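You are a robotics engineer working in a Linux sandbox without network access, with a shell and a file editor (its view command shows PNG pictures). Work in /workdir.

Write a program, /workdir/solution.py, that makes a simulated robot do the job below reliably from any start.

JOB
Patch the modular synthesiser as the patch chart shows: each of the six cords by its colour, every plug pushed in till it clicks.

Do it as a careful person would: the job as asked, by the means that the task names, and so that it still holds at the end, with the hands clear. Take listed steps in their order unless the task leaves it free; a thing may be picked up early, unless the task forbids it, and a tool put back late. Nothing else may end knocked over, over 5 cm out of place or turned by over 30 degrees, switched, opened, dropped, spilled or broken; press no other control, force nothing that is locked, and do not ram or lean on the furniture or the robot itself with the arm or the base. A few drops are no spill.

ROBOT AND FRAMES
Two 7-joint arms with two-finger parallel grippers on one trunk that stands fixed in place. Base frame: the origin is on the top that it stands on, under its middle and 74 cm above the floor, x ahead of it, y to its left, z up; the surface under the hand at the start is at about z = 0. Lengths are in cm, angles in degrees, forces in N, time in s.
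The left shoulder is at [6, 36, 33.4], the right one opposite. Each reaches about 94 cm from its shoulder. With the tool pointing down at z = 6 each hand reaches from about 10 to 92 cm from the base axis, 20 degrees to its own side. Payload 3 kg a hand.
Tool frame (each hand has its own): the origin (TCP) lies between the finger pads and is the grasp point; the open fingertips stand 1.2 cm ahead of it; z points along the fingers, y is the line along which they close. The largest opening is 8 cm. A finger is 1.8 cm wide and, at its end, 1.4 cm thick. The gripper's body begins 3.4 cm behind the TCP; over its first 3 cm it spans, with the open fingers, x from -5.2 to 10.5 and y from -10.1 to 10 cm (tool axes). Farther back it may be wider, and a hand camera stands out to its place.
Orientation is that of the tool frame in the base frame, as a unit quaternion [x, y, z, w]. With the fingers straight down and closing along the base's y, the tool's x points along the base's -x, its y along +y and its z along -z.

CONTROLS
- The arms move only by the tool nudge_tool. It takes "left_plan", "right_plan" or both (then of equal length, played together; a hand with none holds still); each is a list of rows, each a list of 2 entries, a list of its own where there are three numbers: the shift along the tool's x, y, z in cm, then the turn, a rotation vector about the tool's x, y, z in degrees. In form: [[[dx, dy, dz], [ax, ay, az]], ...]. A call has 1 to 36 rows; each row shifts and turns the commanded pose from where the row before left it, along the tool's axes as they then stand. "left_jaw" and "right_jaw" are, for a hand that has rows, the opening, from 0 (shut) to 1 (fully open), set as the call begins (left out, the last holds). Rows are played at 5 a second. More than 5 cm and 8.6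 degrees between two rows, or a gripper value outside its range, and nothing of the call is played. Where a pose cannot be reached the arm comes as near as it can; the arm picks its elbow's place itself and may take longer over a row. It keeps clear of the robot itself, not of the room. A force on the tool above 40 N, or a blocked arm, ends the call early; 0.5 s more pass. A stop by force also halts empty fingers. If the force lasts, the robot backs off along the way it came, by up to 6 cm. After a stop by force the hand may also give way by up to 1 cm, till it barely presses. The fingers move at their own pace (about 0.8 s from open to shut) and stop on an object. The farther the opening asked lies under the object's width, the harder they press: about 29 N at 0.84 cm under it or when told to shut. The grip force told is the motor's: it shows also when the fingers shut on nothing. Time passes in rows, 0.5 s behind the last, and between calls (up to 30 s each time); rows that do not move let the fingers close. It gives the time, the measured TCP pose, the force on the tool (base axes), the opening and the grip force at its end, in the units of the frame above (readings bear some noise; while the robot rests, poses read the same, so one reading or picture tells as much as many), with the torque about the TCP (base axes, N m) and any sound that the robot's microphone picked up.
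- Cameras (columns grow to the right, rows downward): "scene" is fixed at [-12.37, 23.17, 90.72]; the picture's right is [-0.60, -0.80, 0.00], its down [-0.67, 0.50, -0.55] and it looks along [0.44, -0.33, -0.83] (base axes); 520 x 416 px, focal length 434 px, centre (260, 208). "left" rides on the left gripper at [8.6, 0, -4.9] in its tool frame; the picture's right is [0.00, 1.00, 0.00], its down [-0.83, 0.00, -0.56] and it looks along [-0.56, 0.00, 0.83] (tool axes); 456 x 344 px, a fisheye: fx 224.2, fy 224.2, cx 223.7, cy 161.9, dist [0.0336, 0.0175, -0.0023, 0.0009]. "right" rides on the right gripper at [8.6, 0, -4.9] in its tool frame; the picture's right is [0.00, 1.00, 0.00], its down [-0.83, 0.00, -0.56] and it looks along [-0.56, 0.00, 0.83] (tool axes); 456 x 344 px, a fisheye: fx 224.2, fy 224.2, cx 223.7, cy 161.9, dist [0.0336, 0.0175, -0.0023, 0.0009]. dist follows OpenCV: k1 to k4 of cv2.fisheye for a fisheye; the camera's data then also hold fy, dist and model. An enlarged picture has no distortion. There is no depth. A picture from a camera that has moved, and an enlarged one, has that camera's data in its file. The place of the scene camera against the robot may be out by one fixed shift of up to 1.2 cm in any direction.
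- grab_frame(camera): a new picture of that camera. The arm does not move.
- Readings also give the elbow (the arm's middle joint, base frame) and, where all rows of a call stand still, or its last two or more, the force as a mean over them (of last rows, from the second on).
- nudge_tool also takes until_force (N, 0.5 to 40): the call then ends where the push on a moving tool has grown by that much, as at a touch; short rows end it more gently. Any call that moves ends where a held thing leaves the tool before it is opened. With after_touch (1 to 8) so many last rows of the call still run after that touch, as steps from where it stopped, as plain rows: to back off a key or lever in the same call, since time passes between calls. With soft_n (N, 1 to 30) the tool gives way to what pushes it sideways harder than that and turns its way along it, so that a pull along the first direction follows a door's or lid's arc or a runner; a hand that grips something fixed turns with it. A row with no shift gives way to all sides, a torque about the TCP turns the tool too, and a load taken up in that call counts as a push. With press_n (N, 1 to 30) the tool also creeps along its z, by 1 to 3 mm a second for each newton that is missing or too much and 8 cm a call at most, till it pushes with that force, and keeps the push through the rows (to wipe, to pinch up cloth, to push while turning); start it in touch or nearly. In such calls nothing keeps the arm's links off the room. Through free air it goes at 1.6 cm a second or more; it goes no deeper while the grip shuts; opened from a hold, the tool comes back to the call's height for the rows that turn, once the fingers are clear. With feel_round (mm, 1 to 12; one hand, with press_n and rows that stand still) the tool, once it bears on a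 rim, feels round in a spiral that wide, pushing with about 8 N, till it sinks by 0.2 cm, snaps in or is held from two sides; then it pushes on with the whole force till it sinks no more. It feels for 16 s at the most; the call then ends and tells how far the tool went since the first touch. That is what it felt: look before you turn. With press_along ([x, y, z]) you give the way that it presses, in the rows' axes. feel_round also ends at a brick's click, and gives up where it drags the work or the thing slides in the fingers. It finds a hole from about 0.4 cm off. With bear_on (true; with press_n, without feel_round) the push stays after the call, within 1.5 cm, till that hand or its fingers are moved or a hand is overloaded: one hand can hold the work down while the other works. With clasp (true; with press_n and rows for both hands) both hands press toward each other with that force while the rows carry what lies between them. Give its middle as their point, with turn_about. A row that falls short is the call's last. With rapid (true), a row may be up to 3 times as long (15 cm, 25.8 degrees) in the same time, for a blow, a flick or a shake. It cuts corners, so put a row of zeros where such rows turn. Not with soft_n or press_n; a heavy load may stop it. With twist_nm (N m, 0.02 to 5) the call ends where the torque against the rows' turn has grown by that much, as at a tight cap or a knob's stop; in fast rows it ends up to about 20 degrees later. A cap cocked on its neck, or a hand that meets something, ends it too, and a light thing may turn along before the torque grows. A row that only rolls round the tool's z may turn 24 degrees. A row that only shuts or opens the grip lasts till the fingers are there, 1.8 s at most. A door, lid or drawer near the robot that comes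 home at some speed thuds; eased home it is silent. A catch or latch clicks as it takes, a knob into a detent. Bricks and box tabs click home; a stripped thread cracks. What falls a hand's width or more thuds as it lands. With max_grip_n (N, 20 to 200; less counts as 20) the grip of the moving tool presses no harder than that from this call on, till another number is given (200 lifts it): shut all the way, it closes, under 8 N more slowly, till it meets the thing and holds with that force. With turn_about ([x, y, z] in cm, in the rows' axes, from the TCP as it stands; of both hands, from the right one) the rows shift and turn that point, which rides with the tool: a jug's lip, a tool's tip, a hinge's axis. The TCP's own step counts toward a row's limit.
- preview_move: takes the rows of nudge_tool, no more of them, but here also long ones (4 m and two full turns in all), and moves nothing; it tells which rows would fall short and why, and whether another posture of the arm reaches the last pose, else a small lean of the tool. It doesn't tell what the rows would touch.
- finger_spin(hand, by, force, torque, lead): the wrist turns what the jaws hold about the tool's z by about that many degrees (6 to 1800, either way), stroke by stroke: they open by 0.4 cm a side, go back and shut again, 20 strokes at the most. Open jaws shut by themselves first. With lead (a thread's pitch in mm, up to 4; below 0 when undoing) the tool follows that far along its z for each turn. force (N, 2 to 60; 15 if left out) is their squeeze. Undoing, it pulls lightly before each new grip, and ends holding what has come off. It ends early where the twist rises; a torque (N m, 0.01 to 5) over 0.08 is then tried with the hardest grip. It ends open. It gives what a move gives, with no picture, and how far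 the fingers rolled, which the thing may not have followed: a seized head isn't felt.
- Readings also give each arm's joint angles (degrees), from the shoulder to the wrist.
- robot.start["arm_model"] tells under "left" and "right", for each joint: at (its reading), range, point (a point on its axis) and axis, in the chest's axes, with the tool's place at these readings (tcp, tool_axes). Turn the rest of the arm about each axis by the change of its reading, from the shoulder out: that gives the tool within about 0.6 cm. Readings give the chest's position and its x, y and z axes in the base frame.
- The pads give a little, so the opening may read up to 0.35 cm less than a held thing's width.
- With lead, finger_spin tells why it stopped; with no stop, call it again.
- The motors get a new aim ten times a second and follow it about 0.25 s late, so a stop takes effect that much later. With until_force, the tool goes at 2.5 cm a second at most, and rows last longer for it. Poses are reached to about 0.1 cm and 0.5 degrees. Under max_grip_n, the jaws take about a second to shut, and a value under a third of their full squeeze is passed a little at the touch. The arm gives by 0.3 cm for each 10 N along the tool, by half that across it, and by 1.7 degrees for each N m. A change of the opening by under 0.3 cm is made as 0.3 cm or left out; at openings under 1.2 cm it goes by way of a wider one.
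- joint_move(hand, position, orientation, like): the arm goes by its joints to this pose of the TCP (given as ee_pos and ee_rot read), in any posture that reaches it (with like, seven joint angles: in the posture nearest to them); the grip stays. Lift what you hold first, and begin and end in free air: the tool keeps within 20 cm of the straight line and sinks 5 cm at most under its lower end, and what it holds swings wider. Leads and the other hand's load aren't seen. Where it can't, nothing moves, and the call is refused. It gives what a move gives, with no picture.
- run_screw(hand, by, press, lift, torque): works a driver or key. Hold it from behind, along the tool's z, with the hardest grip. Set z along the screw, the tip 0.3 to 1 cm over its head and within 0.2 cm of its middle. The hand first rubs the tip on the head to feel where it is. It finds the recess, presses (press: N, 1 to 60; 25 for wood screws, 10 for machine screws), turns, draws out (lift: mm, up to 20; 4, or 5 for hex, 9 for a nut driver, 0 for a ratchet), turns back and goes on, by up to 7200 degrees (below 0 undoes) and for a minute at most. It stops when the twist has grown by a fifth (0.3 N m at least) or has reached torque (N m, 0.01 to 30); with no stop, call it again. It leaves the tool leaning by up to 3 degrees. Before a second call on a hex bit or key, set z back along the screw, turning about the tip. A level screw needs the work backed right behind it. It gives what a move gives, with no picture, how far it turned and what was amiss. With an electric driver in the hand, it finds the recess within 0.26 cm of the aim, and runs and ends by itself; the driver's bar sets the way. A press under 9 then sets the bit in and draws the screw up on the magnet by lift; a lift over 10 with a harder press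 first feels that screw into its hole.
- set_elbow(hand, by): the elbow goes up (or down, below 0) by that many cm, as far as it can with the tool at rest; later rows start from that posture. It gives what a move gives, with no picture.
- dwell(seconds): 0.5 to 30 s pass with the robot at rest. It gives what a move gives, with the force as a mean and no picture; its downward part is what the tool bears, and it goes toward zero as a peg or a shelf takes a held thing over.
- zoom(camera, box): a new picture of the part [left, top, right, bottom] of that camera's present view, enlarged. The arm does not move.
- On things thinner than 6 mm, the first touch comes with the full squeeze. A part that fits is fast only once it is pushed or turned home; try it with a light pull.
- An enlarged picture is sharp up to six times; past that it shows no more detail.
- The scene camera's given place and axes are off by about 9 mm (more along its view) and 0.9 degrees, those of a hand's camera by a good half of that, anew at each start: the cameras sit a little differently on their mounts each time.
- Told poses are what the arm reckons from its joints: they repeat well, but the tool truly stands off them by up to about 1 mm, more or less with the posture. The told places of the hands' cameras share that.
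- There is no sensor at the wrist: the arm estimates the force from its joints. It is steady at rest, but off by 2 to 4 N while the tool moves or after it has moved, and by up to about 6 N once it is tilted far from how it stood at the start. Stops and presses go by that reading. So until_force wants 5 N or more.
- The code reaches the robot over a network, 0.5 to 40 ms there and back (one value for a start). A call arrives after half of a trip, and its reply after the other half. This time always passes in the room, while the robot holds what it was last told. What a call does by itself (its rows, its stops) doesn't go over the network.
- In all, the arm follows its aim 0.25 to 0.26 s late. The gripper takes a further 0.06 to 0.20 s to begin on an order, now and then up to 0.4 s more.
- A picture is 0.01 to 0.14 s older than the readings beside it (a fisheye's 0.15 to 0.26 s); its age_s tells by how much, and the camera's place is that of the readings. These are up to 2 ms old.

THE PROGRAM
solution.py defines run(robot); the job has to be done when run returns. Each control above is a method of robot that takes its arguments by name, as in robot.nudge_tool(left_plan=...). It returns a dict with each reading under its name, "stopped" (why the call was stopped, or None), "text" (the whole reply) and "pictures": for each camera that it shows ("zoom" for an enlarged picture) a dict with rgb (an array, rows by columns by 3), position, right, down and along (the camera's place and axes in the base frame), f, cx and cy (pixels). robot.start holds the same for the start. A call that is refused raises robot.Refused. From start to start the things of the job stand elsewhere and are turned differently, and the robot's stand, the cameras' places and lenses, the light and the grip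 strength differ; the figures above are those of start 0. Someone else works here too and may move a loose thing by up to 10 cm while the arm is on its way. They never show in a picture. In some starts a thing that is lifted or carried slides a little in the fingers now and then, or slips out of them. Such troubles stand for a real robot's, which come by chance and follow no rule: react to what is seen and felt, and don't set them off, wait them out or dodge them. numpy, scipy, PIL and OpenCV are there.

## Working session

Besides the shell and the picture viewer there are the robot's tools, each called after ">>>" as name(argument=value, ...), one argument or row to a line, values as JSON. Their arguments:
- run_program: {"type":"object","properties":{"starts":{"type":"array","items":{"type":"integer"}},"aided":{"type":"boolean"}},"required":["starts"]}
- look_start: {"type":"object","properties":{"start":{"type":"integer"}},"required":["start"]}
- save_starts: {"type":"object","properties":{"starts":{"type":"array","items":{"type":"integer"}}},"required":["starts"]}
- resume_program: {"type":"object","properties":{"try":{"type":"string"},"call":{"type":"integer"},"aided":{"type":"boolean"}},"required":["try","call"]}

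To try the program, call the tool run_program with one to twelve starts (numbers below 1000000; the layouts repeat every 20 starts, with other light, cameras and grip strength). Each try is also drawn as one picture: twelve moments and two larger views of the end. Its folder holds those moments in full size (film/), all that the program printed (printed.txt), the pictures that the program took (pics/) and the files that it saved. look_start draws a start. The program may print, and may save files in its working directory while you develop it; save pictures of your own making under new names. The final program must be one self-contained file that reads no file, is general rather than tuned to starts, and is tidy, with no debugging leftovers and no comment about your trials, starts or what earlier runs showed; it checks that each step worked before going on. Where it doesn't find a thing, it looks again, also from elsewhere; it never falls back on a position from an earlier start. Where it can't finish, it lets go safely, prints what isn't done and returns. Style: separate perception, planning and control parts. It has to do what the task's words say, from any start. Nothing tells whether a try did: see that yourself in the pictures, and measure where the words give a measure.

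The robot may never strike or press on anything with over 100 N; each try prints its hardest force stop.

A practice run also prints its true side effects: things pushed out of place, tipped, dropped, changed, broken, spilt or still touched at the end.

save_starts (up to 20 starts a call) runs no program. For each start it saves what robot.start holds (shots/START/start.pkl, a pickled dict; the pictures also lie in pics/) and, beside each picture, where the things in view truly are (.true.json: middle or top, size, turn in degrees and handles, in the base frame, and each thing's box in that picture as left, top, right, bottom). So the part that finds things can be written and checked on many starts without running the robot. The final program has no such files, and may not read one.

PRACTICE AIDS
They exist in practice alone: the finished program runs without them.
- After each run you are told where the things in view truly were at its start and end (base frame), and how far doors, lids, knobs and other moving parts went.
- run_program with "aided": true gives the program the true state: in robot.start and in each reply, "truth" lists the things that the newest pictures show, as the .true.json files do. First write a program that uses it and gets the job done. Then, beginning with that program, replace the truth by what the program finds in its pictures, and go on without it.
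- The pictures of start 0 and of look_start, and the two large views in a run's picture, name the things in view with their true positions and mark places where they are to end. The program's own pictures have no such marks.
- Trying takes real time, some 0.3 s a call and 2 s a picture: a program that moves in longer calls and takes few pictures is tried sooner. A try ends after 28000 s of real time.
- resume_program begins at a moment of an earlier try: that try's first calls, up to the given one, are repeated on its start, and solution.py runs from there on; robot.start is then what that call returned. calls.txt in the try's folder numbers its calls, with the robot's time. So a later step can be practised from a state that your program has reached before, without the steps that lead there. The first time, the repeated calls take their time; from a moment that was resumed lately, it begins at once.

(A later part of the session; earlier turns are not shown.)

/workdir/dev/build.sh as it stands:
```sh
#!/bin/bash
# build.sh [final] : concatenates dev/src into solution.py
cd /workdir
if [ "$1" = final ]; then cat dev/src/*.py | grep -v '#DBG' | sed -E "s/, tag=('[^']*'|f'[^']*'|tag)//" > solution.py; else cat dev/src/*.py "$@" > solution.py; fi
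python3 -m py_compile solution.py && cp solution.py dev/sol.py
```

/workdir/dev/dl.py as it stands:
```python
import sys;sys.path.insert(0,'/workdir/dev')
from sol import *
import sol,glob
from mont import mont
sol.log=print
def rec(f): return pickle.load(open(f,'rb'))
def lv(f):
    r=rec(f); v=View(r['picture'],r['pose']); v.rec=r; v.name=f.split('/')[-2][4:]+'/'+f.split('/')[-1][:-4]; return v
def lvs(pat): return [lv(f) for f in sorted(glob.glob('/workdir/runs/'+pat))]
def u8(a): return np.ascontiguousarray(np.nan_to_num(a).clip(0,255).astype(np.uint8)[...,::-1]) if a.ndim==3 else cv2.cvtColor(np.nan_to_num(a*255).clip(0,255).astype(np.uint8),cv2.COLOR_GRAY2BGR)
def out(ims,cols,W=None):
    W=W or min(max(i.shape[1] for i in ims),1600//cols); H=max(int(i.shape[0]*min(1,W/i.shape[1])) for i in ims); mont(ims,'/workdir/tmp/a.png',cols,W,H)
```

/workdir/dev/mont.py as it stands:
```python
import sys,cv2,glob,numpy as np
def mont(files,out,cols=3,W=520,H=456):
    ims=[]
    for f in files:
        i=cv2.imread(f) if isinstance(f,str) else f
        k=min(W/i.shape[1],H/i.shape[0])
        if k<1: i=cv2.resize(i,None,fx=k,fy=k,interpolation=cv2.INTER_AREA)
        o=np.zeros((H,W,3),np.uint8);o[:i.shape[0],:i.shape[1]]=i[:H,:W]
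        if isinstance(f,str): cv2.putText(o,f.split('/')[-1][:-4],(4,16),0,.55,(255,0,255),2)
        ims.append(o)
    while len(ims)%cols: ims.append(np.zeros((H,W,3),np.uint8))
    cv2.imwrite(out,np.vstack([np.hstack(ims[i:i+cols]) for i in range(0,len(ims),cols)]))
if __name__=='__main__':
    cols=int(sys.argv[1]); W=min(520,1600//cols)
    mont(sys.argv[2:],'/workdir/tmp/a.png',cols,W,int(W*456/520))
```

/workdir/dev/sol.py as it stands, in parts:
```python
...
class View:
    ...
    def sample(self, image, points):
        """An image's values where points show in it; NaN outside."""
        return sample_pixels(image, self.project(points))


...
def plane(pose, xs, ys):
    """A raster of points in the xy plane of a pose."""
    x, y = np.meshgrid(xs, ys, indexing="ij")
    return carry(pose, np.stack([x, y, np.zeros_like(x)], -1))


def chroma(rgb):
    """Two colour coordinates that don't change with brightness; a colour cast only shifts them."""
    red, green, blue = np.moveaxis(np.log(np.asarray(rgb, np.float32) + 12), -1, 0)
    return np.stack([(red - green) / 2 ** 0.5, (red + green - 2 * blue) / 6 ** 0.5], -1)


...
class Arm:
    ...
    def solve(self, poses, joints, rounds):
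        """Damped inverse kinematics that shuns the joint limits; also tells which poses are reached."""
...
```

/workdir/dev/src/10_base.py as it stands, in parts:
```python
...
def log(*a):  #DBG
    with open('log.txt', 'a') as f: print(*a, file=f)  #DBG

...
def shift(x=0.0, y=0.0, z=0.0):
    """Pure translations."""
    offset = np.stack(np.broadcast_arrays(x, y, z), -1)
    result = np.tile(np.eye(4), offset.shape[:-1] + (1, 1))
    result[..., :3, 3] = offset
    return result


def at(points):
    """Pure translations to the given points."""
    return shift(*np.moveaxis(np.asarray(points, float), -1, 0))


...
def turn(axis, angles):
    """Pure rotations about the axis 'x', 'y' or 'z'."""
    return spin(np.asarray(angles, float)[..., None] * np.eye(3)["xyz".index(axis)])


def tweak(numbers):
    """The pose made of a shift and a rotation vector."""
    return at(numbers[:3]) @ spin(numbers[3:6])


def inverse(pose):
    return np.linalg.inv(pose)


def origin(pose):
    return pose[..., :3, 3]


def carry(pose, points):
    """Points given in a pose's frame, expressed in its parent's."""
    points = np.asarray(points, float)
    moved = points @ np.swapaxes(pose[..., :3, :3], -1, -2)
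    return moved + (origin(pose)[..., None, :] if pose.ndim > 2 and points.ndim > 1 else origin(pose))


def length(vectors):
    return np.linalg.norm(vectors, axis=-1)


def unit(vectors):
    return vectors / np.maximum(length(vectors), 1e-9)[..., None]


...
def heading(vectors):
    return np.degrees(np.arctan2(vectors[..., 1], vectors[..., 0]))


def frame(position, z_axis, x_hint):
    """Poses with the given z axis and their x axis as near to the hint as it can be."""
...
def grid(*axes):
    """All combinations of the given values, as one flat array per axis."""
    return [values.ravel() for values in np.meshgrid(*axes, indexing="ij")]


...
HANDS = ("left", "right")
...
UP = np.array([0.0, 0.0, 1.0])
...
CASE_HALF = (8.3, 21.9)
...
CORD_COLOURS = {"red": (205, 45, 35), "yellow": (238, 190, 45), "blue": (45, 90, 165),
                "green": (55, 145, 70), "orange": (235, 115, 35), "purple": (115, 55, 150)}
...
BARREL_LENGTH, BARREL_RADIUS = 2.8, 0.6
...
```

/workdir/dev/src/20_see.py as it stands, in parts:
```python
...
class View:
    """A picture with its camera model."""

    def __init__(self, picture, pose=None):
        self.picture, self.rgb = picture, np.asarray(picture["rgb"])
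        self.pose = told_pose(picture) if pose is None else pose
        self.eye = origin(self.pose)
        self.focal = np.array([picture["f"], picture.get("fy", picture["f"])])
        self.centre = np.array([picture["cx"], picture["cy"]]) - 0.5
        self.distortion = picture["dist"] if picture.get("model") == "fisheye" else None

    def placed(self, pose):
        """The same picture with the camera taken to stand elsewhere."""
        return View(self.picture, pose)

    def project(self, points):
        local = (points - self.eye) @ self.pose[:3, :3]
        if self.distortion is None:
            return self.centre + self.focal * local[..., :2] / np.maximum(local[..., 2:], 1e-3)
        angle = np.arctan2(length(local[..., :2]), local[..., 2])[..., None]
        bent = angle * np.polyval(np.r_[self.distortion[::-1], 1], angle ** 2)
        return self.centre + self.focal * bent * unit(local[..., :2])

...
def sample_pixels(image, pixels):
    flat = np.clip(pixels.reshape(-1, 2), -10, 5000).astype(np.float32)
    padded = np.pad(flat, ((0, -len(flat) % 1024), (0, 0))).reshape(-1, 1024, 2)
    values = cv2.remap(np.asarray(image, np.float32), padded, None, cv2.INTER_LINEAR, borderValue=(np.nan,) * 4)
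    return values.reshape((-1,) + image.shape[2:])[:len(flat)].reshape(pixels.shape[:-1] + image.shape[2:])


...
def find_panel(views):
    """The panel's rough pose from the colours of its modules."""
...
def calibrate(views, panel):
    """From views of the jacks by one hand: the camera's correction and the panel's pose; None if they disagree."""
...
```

View /workdir/tmp/a.png

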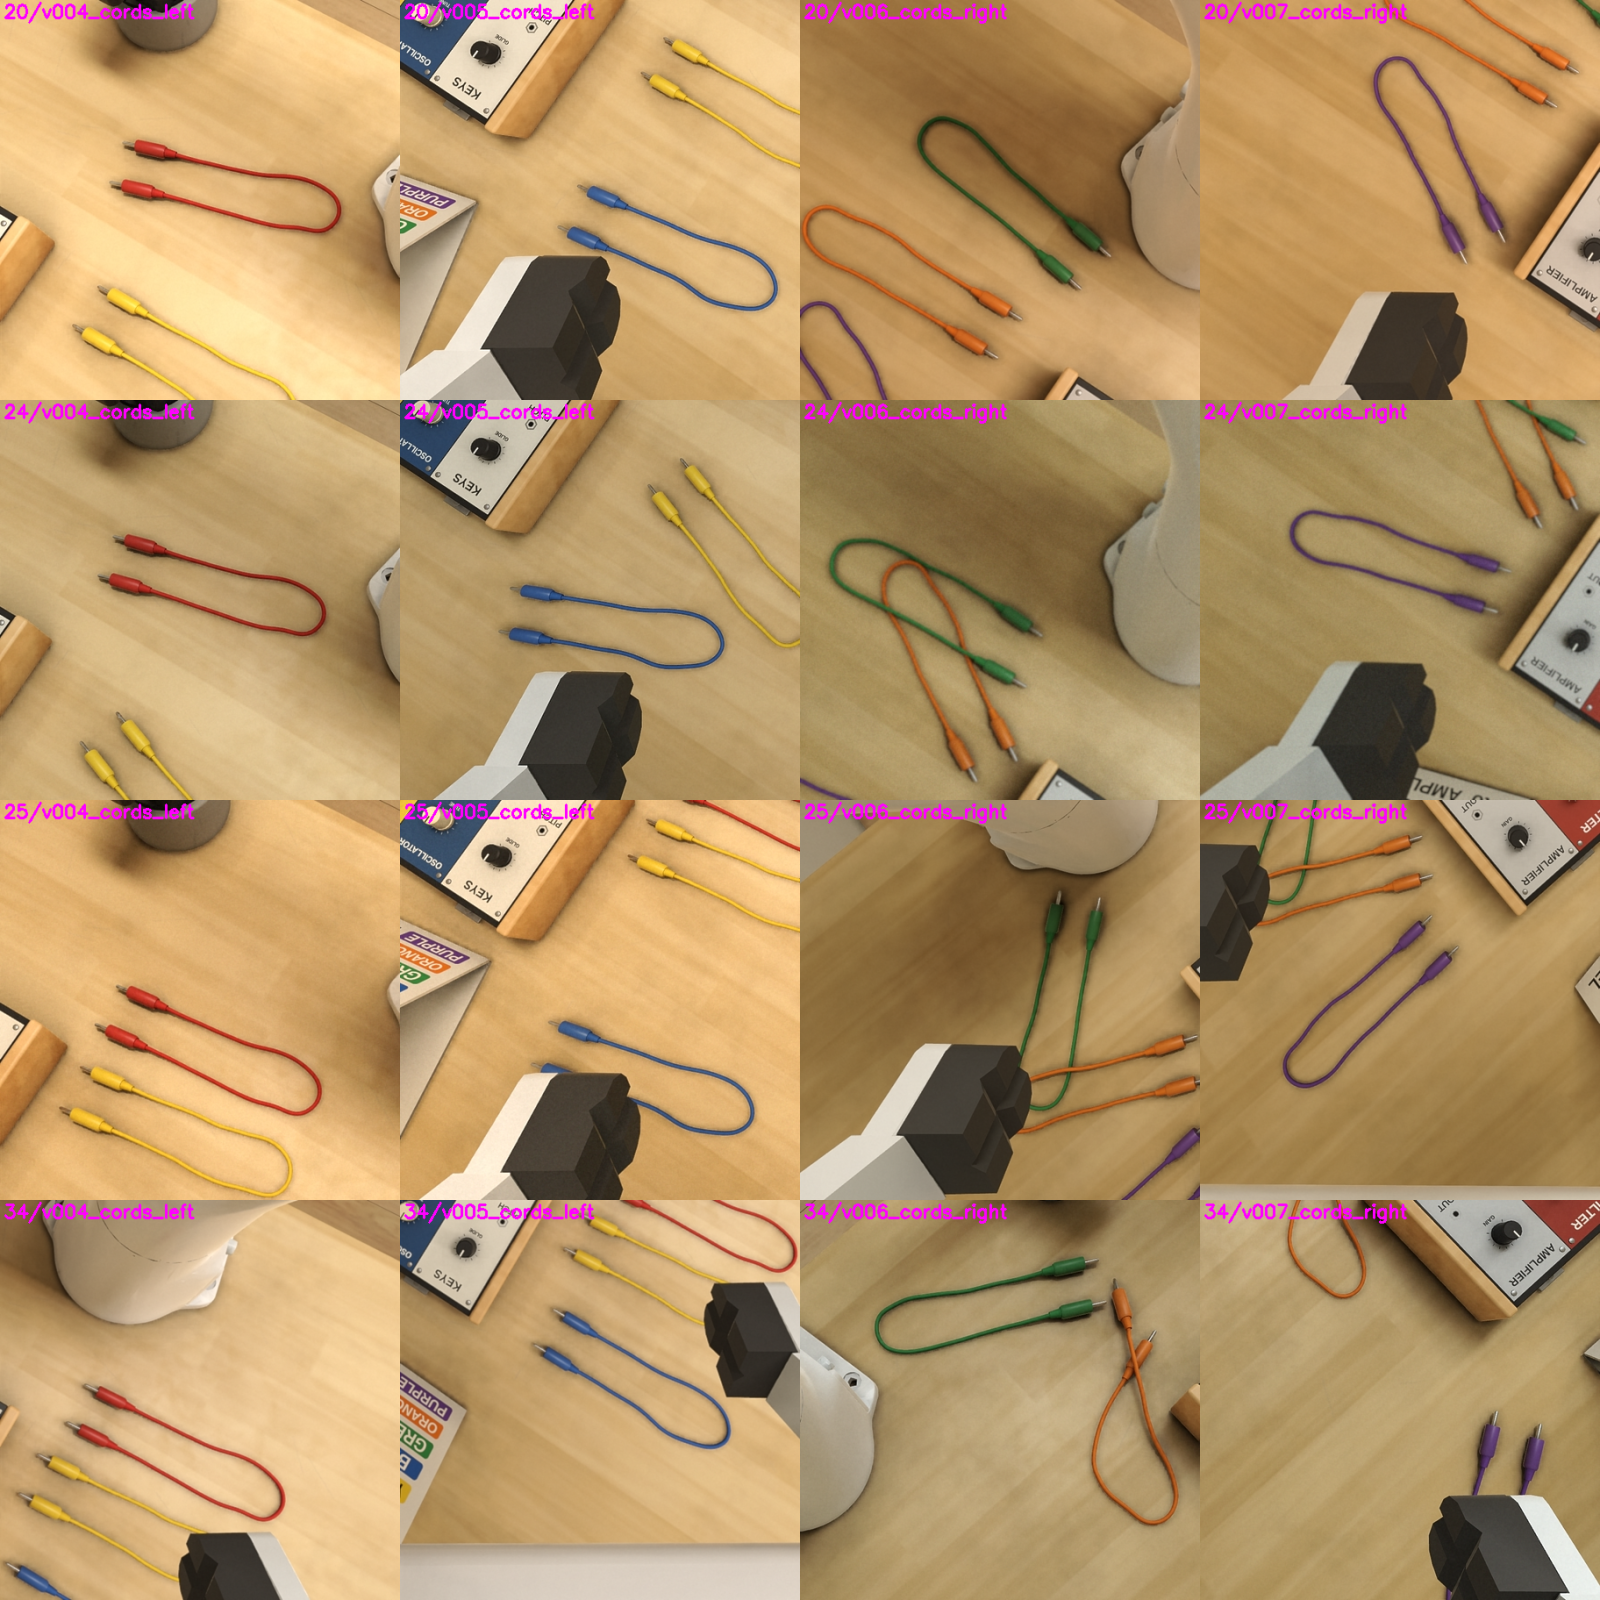

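View /workdir/tmp/b.png

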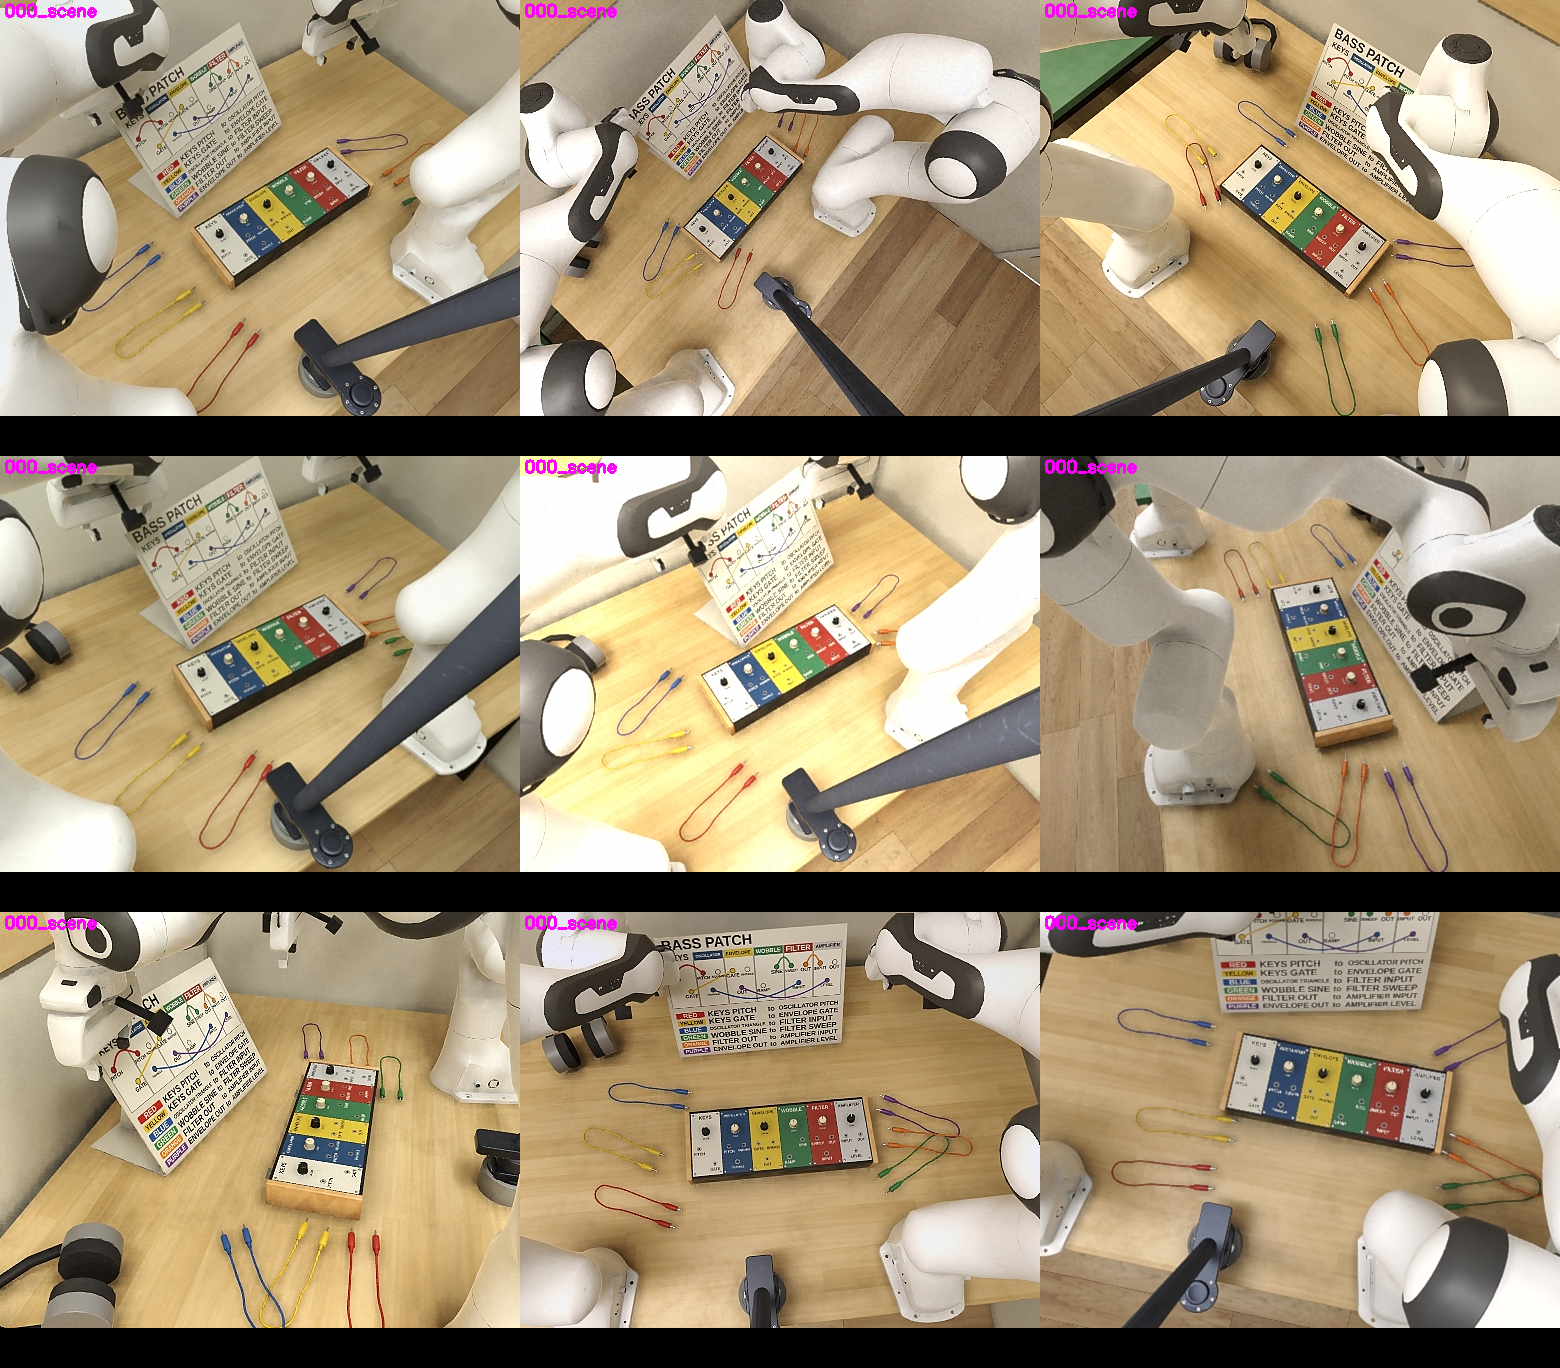

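```bash
cd /workdir/dev && cat > t5.py <<'E'
from dl import *
def tab(v):
    P=plane(np.eye(4),np.arange(5,60,1.),np.arange(-50,50,1.)); o=v.sample(v.rgb,P).reshape(-1,3); o=o[np.isfinite(o[:,0])]
    c=chroma(o); k=(c[:,1]>.12)&(c[:,0]>0)&(c[:,0]<.35)&(o.max(1)>80); return np.median(o[k],0),np.percentile(c[k]-np.median(c[k],0),[3,97],axis=0).T
R={c:[] for c in CORD_COLOURS}
for v in lvs('015*/v*cords*.pkl'):
    t,sp=tab(v); print(t,chroma(t),sp.ravel())
    for th in v.rec['truth']['things'] if isinstance(v.rec['truth'],dict) else v.rec['truth']:
        if 'plug' in th['name']:
            col=th['name'].split()[0]
            o=v.sample(v.rgb,plane(at(th['centre']),np.arange(-2.,2.,.1),np.arange(-2.,2.,.1))).reshape(-1,3); o=o[np.isfinite(o[:,0])]
            if len(o)<1500: continue
            c=chroma(o)-chroma(t); d=unit(chroma(CORD_COLOURS[col])-chroma((200,170,120))); k=np.argsort(-(c@d))[:250]
            R[col].append(np.r_[np.median(c[k],0),np.median(o[k],0)/t*[200,165,110]])
for c,r in R.items(): print(c,np.percentile(r,[10,50,90],axis=0).T[:2].ravel(),np.median(r,0)[2:])
E
python3 t5.py
```

```text
[237.96 194.79 131.47] [0.13 0.38] [-0.07  0.07 -0.1   0.17]
[220.88 181.26 122.37] [0.13 0.37] [-0.09  0.09 -0.25  0.24]
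[183.8  144.74  98.54] [0.16 0.38] [-0.04  0.08 -0.13  0.17]
[205.06 158.91  98.94] [0.17 0.45] [-0.11  0.06 -0.31  0.1 ]
[195.78 164.87 114.09] [0.11 0.34] [-0.03  0.07 -0.07  0.16]
[185.39 156.05 106.25] [0.11 0.35] [-0.03  0.08 -0.08  0.24]
[162.01 143.52 104.81] [0.08 0.28] [-0.04  0.08 -0.14  0.18]
[167.56 145.23  96.63] [0.09 0.36] [-0.05  0.06 -0.22  0.09]
[224.85 176.99 113.92] [0.16 0.42] [-0.03  0.08 -0.08  0.27]
[225.7  180.11 115.99] [0.15 0.42] [-0.09  0.1  -0.26  0.27]
[162.27 136.13  92.66] [0.11 0.35] [-0.05  0.07 -0.17  0.16]
[178.75 145.49  91.07] [0.14 0.42] [-0.04  0.05 -0.2   0.11]
[203.01 167.47 117.38] [0.13 0.34] [-0.04  0.08 -0.14  0.32]
[194.   158.07 105.01] [0.14 0.38] [-0.09  0.05 -0.25  0.31]
[175.46 152.16 107.92] [0.09 0.31] [-0.04  0.07 -0.15  0.13]
[179.56 153.83 103.88] [0.1  0.35] [-0.02  0.13 -0.07  0.2 ]
red [0.61 0.64 0.66 0.28 0.29 0.31] [166.23  48.07  33.23]
yellow [0.   0.01 0.02 0.58 0.64 0.68] [213.63 174.51  46.63]
blue [-0.37 -0.36 -0.28 -0.84 -0.82 -0.72] [ 57.99  84.62 129.5 ]
green [-0.48 -0.47 -0.44 -0.11 -0.07 -0.04] [55.51 99.82 46.8 ]
orange [0.28 0.3  0.33 0.52 0.59 0.65] [210.37 106.88  36.48]Traceback (most recent call last):
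  File "/workdir/dev/t5.py", line 15, in <module>
    for c,r in R.items(): print(c,np.percentile(r,[10,50,90],axis=0).T[:2].ravel(),np.median(r,0)[2:])
                                  ~~~~~~~~~~~~~^^^^^^^^^^^^^^^^^^^^^
    return _quantile_unchecked(
        a, q, axis, out, overwrite_input, method, keepdims, weights)
    return _ureduce(a,
                    func=_quantile_ureduce_func,
    ...<5 lines>...
                    overwrite_input=overwrite_input,
                    method=method)
    r = func(a, **kwargs)
    result = _quantile(arr,
                       quantiles=q,
    ...<2 lines>...
                       out=out,
                       weights=wgt)
    slices_having_nans = np.isnan(arr[-1, ...])
                                  ~~~^^^^^^^^^
IndexError: index -1 is out of bounds for axis 0 with size 0
```

```bash
cd /workdir/dev && python3 - <<'E'
p='src/20_see.py'; s=open(p).read()
s=s.replace('''    def __init__(self, picture, pose=None):
        self.picture, self.rgb = picture, np.asarray(picture["rgb"])
''','''    def __init__(self, picture, pose=None, cast=0.0):
        self.picture, self.rgb, self.cast = picture, np.asarray(picture["rgb"]), cast
''').replace("return View(self.picture, pose)","return View(self.picture, pose, self.cast)")
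s+='''

def colour_cast(view, points):
    """How the camera tints things, judged by the wood at the given points of the table."""
    seen = chroma(view.sample(view.rgb, points)).reshape(-1, 2) - chroma(WOOD)
    seen = seen[length(seen) < 0.3]
    return np.median(seen, 0) if len(seen) > 50 else np.zeros(2)


def tint(view, colour):
    """For each pixel, how surely it has a cord's colour, from 0 to 1."""
    rgb = cv2.GaussianBlur(view.rgb, (0, 0), 0.8)
    seen = chroma(rgb) - view.cast
    others = [paint for name, paint in CORD_PAINTS.items() if name != colour] + [WOOD, SHADED_WOOD, GREY, WARM_GREY]
    rival = np.min([length(seen - chroma(paint)) for paint in others], 0)
    return np.clip(0.5 + 4 * (rival - length(seen - chroma(CORD_PAINTS[colour]))), 0, 1) * (rgb.max(2) > 22)


def find_table_sides(views, visible, middle):
    """The y of the table's left and right edge: where, going outward, the wood's colour ends."""
    edges = []
    for side in (1, -1):
        ys = middle + side * np.arange(CASE_HALF[1] + 8, 110, 1.0)
        points = plane(np.eye(4), np.arange(12, 60, 1.5), ys)
        wood = np.zeros(points.shape[:2] + (2,))
        for view, seen in zip(views, visible):
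            rgb = view.sample(view.rgb, points)
            known = seen(points) & np.isfinite(rgb[..., 0])
            off = chroma(rgb) - view.cast - chroma(WOOD)
            wood += np.stack([known & (off[..., 1] > -0.1) & (abs(off[..., 0]) < 0.12) & (rgb.max(2) > 70), known], -1)
        good, count = wood.sum(0).T
        edges.append(ys[np.argmax(np.cumsum(np.where(count > 3, good / np.maximum(count, 1) - 0.55, -0.1)))])
    return edges


def find_clutter(view, visible):
    """Table places, as rows of x and y, that big dark things cover in a view."""
    points = plane(np.eye(4), np.arange(0, 80, 1.0), np.arange(-100, 100, 1.0))
    rgb = view.sample(view.rgb, points)
    dark = (length(chroma(rgb) - view.cast - chroma(WARM_GREY)) < 0.2) & (rgb.max(2) < 0.6 * np.nanmedian(rgb.max(2)))
    dark = ndimage.binary_opening(ndimage.binary_closing(dark & visible(points), np.ones((3, 3))), np.ones((4, 4)))
    return [points[ndimage.label(dark)[0] == k + 1][:, :2] for k in range(ndimage.label(dark)[1])]


def plug_template():
    """Points round a lying plug (plug frame) and how much each should have the plug's colour."""
    parts = [(np.linspace(-2.6, -0.2, 7), (-0.42, 0, 0.42), 1.0), ((-3.1, -3.5, -3.9, -4.4), (0,), 0.3),
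             (np.linspace(-2.6, -0.2, 5), (-0.95, 0.95), -0.5), ((0.35, 0.7, 1.1), (-0.4, 0, 0.4), -0.6),
             ((-3.3, -3.8), (-0.62, 0.62), -0.2)]
    points, weights = [], []
    for zs, ys, weight in parts:
        z, y = grid(zs, ys)
        points.append(np.stack([0 * z, y, z], 1))
        weights.append(np.full(len(z), weight / len(z)))
    return np.concatenate(points), np.concatenate(weights)


def find_plugs(view, image, points):
    """Poses of up to two plugs lying at raster points, best first; `image` is the view's tint for their colour."""
    ring = 0.35 * np.array([(0, 0, 0), (1, 0, 0), (-1, 0, 0), (0, 1, 0), (0, -1, 0)])
    points = points[view.sample(image, points[:, None] + ring).mean(1) > 0.65]
    points = points[::len(points) // 1500 + 1]
    if not len(points):
        return []
    template, weights = plug_template()
    lying = turn("z", np.arange(0, 360, 7.5)) @ LYING @ shift(z=BARREL_LENGTH / 2)
    scores = np.nan_to_num(view.sample(image, points[:, None, None] + carry(lying, template))) @ weights
    plugs = []
    while scores.max() > 0.8 and len(plugs) < 2:
        place, way = np.unravel_index(scores.argmax(), scores.shape)
        plugs.append(at(points[place]) @ lying[way])
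        log('   plug', origin(plugs[-1]), heading(plugs[-1][:3, 2]).round(), scores.max().round(2))  #DBG
        local = carry(inverse(plugs[-1]), points)
        scores[(abs(local[:, 1]) < 1.0) & (abs(local[:, 2] + 2) < 3.2)] = 0
    return plugs


def find_cord(view, image, points):
    """Poses along a thin cord lying at raster points, each with its z axis along the cord."""
    points = points[view.sample(image, points) > 0.55]
    if len(points) < 30:
        return np.zeros((0, 4, 4))
    tree, poses = cKDTree(points), []
    for point in points[np.unique(np.floor(points[:, :2] / 1.5), axis=0, return_index=True)[1]]:
        near = points[tree.query_ball_point(point, 1.6)]
        spreads, axes = np.linalg.eigh(np.cov(near[:, :2].T)) if len(near) > 8 else (np.zeros(2), None)
        if spreads[1] > 0.55 and spreads[0] < 0.06:
            poses.append(frame(near.mean(0), np.r_[axes[:, 1], 0], UP))
    return np.array(poses).reshape(-1, 4, 4)


def barrel_outline(plug, eye):
    """Points on the outline of a plug's barrel as seen from an eye, and the outline's direction at each."""
    x, y, z = carry(inverse(plug), eye)
    facing, half = np.arctan2(y, x), np.arccos(min(BARREL_RADIUS / np.hypot(x, y), 1))
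    angle, depth = grid(facing + half * np.array([-1, 1]), np.linspace(0.12 - BARREL_LENGTH, -0.1, 16))
    along = np.tile(UP, (len(angle), 1))
    for end, face_shows in ((0.0, z > 0), (-BARREL_LENGTH, z < -BARREL_LENGTH)):
        rim = facing + np.pi * face_shows + np.linspace(-1.2, 1.2, 14)
        angle, depth = np.r_[angle, rim], np.r_[depth, np.full(len(rim), end)]
        along = np.r_[along, np.stack([-np.sin(rim), np.cos(rim), 0 * rim], 1)]
    points = np.stack([BARREL_RADIUS * np.cos(angle), BARREL_RADIUS * np.sin(angle), depth], 1)
    return points, along


def behind_fingers(points, eye, opening):
    """Whether the fingers touch or hide points, all in the tool frame."""
    ray = points[:, None] + unit(eye - points)[:, None] * np.linspace(0, 4, 21)[:, None]
    return ((abs(ray[..., 0]) < 1.05) & (ray[..., 2] < 1.3) & (abs(ray[..., 1]) > opening / 2 - 0.06)).any(1)


def trace_barrel(view, image, plug, reach, opening):
    """Outline points (plug frame), the pixels of the edges found near them, those edges' normals and weights."""
    points, along = barrel_outline(plug, view.eye)
    if opening is not None:
        keep = ~behind_fingers(carry(plug, points), view.eye, opening)
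        points, along = points[keep], along[keep]
    pixels = view.project(carry(plug, points))
    normals = unit(view.project(carry(plug, points + 0.01 * along)) - pixels)[:, ::-1] * [1, -1]
    normals *= np.sign(((pixels - view.project(carry(plug, [0, 0, -BARREL_LENGTH / 2]))) * normals).sum(1))[:, None]
    scale = view.focal[0] / length(origin(plug) - view.eye)
    band = max(6, int(0.2 * scale))
    steps = np.arange(-int(2 * reach * scale) - band - 4, int(2 * reach * scale) + band + 5) / 2
    lines = pixels[:, None] + normals[:, None] * steps[:, None]
    rgb = np.sqrt(sample_pixels(cv2.GaussianBlur(view.rgb.astype(np.float32), (0, 0), 1.0), lines))
    slope = np.nan_to_num(length(np.gradient(rgb, axis=1))) * 2
    share = ndimage.uniform_filter1d(np.nan_to_num(sample_pixels(image, lines)), band, axis=1)
    inside, outside = np.roll(share, band // 2 + 2, 1), np.roll(share, -band // 2 - 2, 1)
    crest = slope >= ndimage.maximum_filter1d(slope, 5, axis=1)
    merit = crest * np.sqrt(slope) * inside * (1.05 - outside) * (1 - 0.4 * (steps / steps[-1]) ** 2)
    best = merit[:, band:-band].argmax(1) + band
    rows = np.arange(len(points))
    around = best[:, None] + np.arange(-3, 4)
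    mass = np.maximum(slope[rows[:, None], around] - 0.6 * slope[rows, best][:, None], 0) + 1e-9
    found = pixels + normals * ((mass * steps[around]).sum(1) / mass.sum(1))[:, None]
    return points, found, normals / scale, np.clip(merit[rows, best] / 0.3, 0, 1) ** 2


def fit_plug(views, colour, plug, spread, opening=None, foreign=(), reach=0.6):
    """The plug's pose that best explains its barrel's outline, and the share of the outline that agrees.

    `spread` tells how far each of the five numbers of the pose may be off. With an `opening` all is in the frame of
    the tool that holds the plug. The views numbered in `foreign` share an unknown small shift of their camera.
    """
    images, numbers = [tint(view, colour) for view in views], np.zeros(8)
    spread = np.r_[spread, 0.15, 0.15, 0.15]

    def unpack(numbers):
        placed = [view.placed(view.pose @ at(numbers[5:])) if k in foreign else view for k, view in enumerate(views)]
        return placed, plug @ tweak(np.r_[numbers[:5], 0])

    def misses(numbers, traces):
        placed, pose = unpack(numbers)
        return np.concatenate([((view.project(carry(pose, points)) - found) * normals).sum(1)
                               for view, (points, found, normals, _) in zip(placed, traces)])

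    for reach in np.geomspace(reach, 0.08, 6):
        placed, pose = unpack(numbers)
        traces = [trace_barrel(view, image, pose, reach, opening) for view, image in zip(placed, images)]
        weights = np.concatenate([trace[3] for trace in traces])
        for _ in range(4):
            now = misses(numbers, traces)
            slopes = np.stack([misses(numbers + 1e-3 * step, traces) - now for step in np.eye(8)], 1) / 1e-3
            trust = weights / (1 + (now / (0.25 * reach)) ** 2) ** 2 / (0.4 * reach) ** 2
            normal = slopes.T @ (slopes * trust[:, None]) + np.diag(spread ** -2.0)
            numbers = numbers - np.linalg.solve(normal, slopes.T @ (trust * now) + numbers / spread ** 2)
    good = (abs(misses(numbers, traces)) < 0.045) & (weights > 0.3)
    fit_plug.last = (unpack(numbers), traces, good)  #DBG
    log('   fit', numbers, 'good', good.mean().round(2), len(good), 'sd', np.sqrt(np.diag(np.linalg.inv(normal)))[:5])  #DBG
    return unpack(numbers)[1], good.mean() if len(good) else 0.0
'''
open(p,'w').write(s)
p='src/10_base.py'; s=open(p).read()
s+='''LYING = frame(np.zeros(3), (1, 0, 0), UP)
CORD_PAINTS = {"red": (166, 46, 33), "yellow": (208, 170, 46), "blue": (55, 85, 135),
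               "green": (52, 102, 50), "orange": (205, 104, 36), "purple": (105, 55, 120)}
WOOD, SHADED_WOOD, GREY, WARM_GREY = (200, 165, 110), (150, 110, 58), (150, 150, 150), (160, 148, 130)
'''
open(p,'w').write(s)
E
./build.sh; cat >> dl.py <<'E'
def things(v):
    t=v.rec['truth']; return (t['things'] if isinstance(t,dict) else t) or []
def draw_fit(crop=None):
    (placed,pose),traces,good=fit_plug.last; k=0; ims=[]
    for v,(P,F,N,W) in zip(placed,traces):
        o=u8(v.rgb.astype(float)); px=v.project(carry(pose,P)); tip=v.project(carry(pose,[[0,0,1.2],[0,0,0]]))
        z=1
        if crop: 
            c=v.project(carry(pose,[0,0,-1.])); h=crop*v.focal[0]/length(origin(pose)-v.eye); z=200/h
            o=cv2.warpAffine(o,np.array([[z,0,200-z*c[0]],[0,z,200-z*c[1]]]),(400,400),flags=cv2.INTER_CUBIC); px,F,tip=[(a-c)*z+200 for a in (px,F,tip)]
        for a,b in zip(px,F):
            cv2.circle(o,tuple((a*8).astype(int)),10,(255,255,255),-1,cv2.LINE_AA,3); cv2.circle(o,tuple((b*8).astype(int)),8,(0,255,0) if good[k] else (255,0,255),-1,cv2.LINE_AA,3); k+=1
        cv2.circle(o,tuple((tip[0]*8).astype(int)),16,(0,0,255),-1,cv2.LINE_AA,3)
        ims.append(o)
    return ims
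E
cat > t6.py <<'E'
from dl import *
sol.log=lambda *a:0
ims=[]
for s in (20,24,25):
    V=lvs(f'015_start{s}/v00[12]*.pkl'); panel=find_panel(V)
    for h,sv in zip(HANDS,V):
        r=calibrate(lvs(f'015_start{s}/v*_calz_{h}.pkl'),panel); cast=colour_cast(sv,plane(np.eye(4),np.arange(10,55),np.arange(-45,45)))
        for v in lvs(f'015_start{s}/v*_cords_{h}.pkl'):
            T=[t for f in lvs(f'015_start{s}/v*.pkl') for t in things(f)]; c=v.rec['target']
            v=v.placed(v.pose@r[0]); v.cast=cast
            P=plane(at(c)@shift(z=.6),np.arange(-22,22,.2),np.arange(-22,22,.2)).reshape(-1,3); P=P[(abs(P[:,0]-33.5)>10)|(abs(P[:,1]+17)>24)]
            for col in CORD_PAINTS:
                t0=time.time(); im=tint(v,col); L=find_plugs(v,im,P); nc=len(find_cord(v,im,P))
                for p in L:
                    q,g=fit_plug([v],col,p,(.1,1,1,15,3)); m=carry(q,[0,0,-1.4])
                    e=min((m-t['centre'] for t in T if t['name']==col+' patch plug'),key=length)
                    print(s,h[0],col[:3],nc,e,round(g,2),(carry(p,[0,0,-1.4])-m)[:2],end=' | ' if p is L[0] else '\n')
                    if p is L[0]: ims+=draw_fit(4)
out(ims[:24],8)
E
python3 t6.py
```

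```text
20 l red 31 [-0.12  0.37  0.01] 0.43 [ 0.02 -0.17] | 20 l red 31 [-0.13  0.42  0.02] 0.55 [ 0.03 -0.22]
20 l yel 13 [-0.11  0.33  0.01] 0.45 [ 0.11 -0.13] | 20 l yel 13 [-0.12  0.43  0.  ] 0.47 [-0.08 -0.03]
20 l yel 12 [-0.1   0.34  0.  ] 0.4 [ 0.1  -0.14] | 20 l yel 12 [-0.11  0.45  0.01] 0.43 [ 0.11 -0.05]
20 l blu 25 [-0.23  0.47  0.01] 0.45 [ 0.03 -0.17] | 20 l blu 25 [-0.23  0.43  0.  ] 0.53 [-0.07  0.07]
20 r gre 28 [-0.01 -0.14 -0.02] 0.52 [-0.09 -0.26] | 20 r gre 28 [-0.1  -0.25 -0.01] 0.5 [-0.1  -0.15]
20 r ora 31 [-0.01 -0.1  -0.  ] 0.32 [ 0.01 -0.  ] | 20 r ora 31 [-0.   -0.09 -0.  ] 0.4 [0.   0.09]
20 r ora 20 [-0.02 -0.07 -0.  ] 0.37 [ 0.02 -0.03] | 20 r ora 20 [ 0.   -0.28  0.01] 0.35 [-0.    0.08]
20 r pur 32 [ 3.37 -1.71  0.01] 0.65 [-0.07 -0.09] | 20 r pur 32 [-0.17  0.13  0.01] 0.52 [-0.13 -0.33]
24 l red 28 [-0.1  -0.21  0.01] 0.5 [ 0.   -0.29] | 24 l red 28 [-0.1  -0.31  0.02] 0.48 [ 0.1  -0.19]
24 l yel 5 [ 0.13 -0.44 -0.  ] 0.47 [ 0.07 -0.06] | 24 l yel 5 [ 0.13 -0.49 -0.  ] 0.47 [ 0.07 -0.11]
24 l yel 25 [ 0.14 -0.44  0.  ] 0.48 [ 0.06 -0.06] | 24 l yel 25 [ 0.13 -0.48  0.01] 0.43 [ 0.07 -0.12]
24 l blu 29 [ 0.12 -0.94  0.  ] 0.5 [ 0.08 -0.26] | 24 l blu 29 [ 0.1  -0.89 -0.  ] 0.57 [ 0.1  -0.21]
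24 r gre 20 [ 0.08 -0.46 -0.01] 0.42 [-0.08  0.06] | 24 r gre 20 [ 0.15 -0.46  0.  ] 0.37 [ 0.05 -0.04]
24 r ora 29 [-0.04 -0.55 -0.01] 0.47 [0.04 0.05] | 24 r ora 29 [-0.07 -0.48 -0.01] 0.38 [-0.03 -0.12]
24 r gre 2 [ 0.07 -0.39  0.01] 0.43 [-0.07 -0.01] | 24 r ora 14 [-0.09 -0.53 -0.01] 0.47 [0.09 0.03] | 24 r ora 14 [-0.09 -0.49  0.01] 0.42 [-0.01 -0.11]
25 l red 25 [-0.03  0.07  0.01] 0.48 [ 0.03 -0.15] | 25 l red 25 [ 0.05 -0.03  0.01] 0.43 [ 0.05 -0.14]
25 l yel 27 [ 0.04 -0.08  0.01] 0.42 [ 0.06 -0.09] | 25 l yel 27 [-0.02 -0.08  0.01] 0.42 [0.02 0.01]
25 l yel 18 [ 0.   -0.08  0.01] 0.37 [-0.  0.] | 25 l yel 18 [ 0.04 -0.06  0.01] 0.43 [ 0.06 -0.11]
25 l blu 22 [ 0.08 -0.17 -0.  ] 0.47 [ 0.12 -0.3 ] | 25 r gre 22 [ 0.16 -0.1  -0.  ] 0.55 [-0.06  0.03] | 25 r gre 22 [ 0.18 -0.15 -0.01] 0.45 [ 0.02 -0.12]
25 r ora 24 [-0.01 -0.18 -0.  ] 0.43 [0.11 0.  ] | 25 r ora 24 [-0.03 -0.11 -0.01] 0.42 [-0.07 -0.17]Traceback (most recent call last):
  File "/workdir/dev/t6.py", line 16, in <module>
    e=min((m-t['centre'] for t in T if t['name']==col+' patch plug'),key=length)
ValueError: min() iterable argument is empty
```

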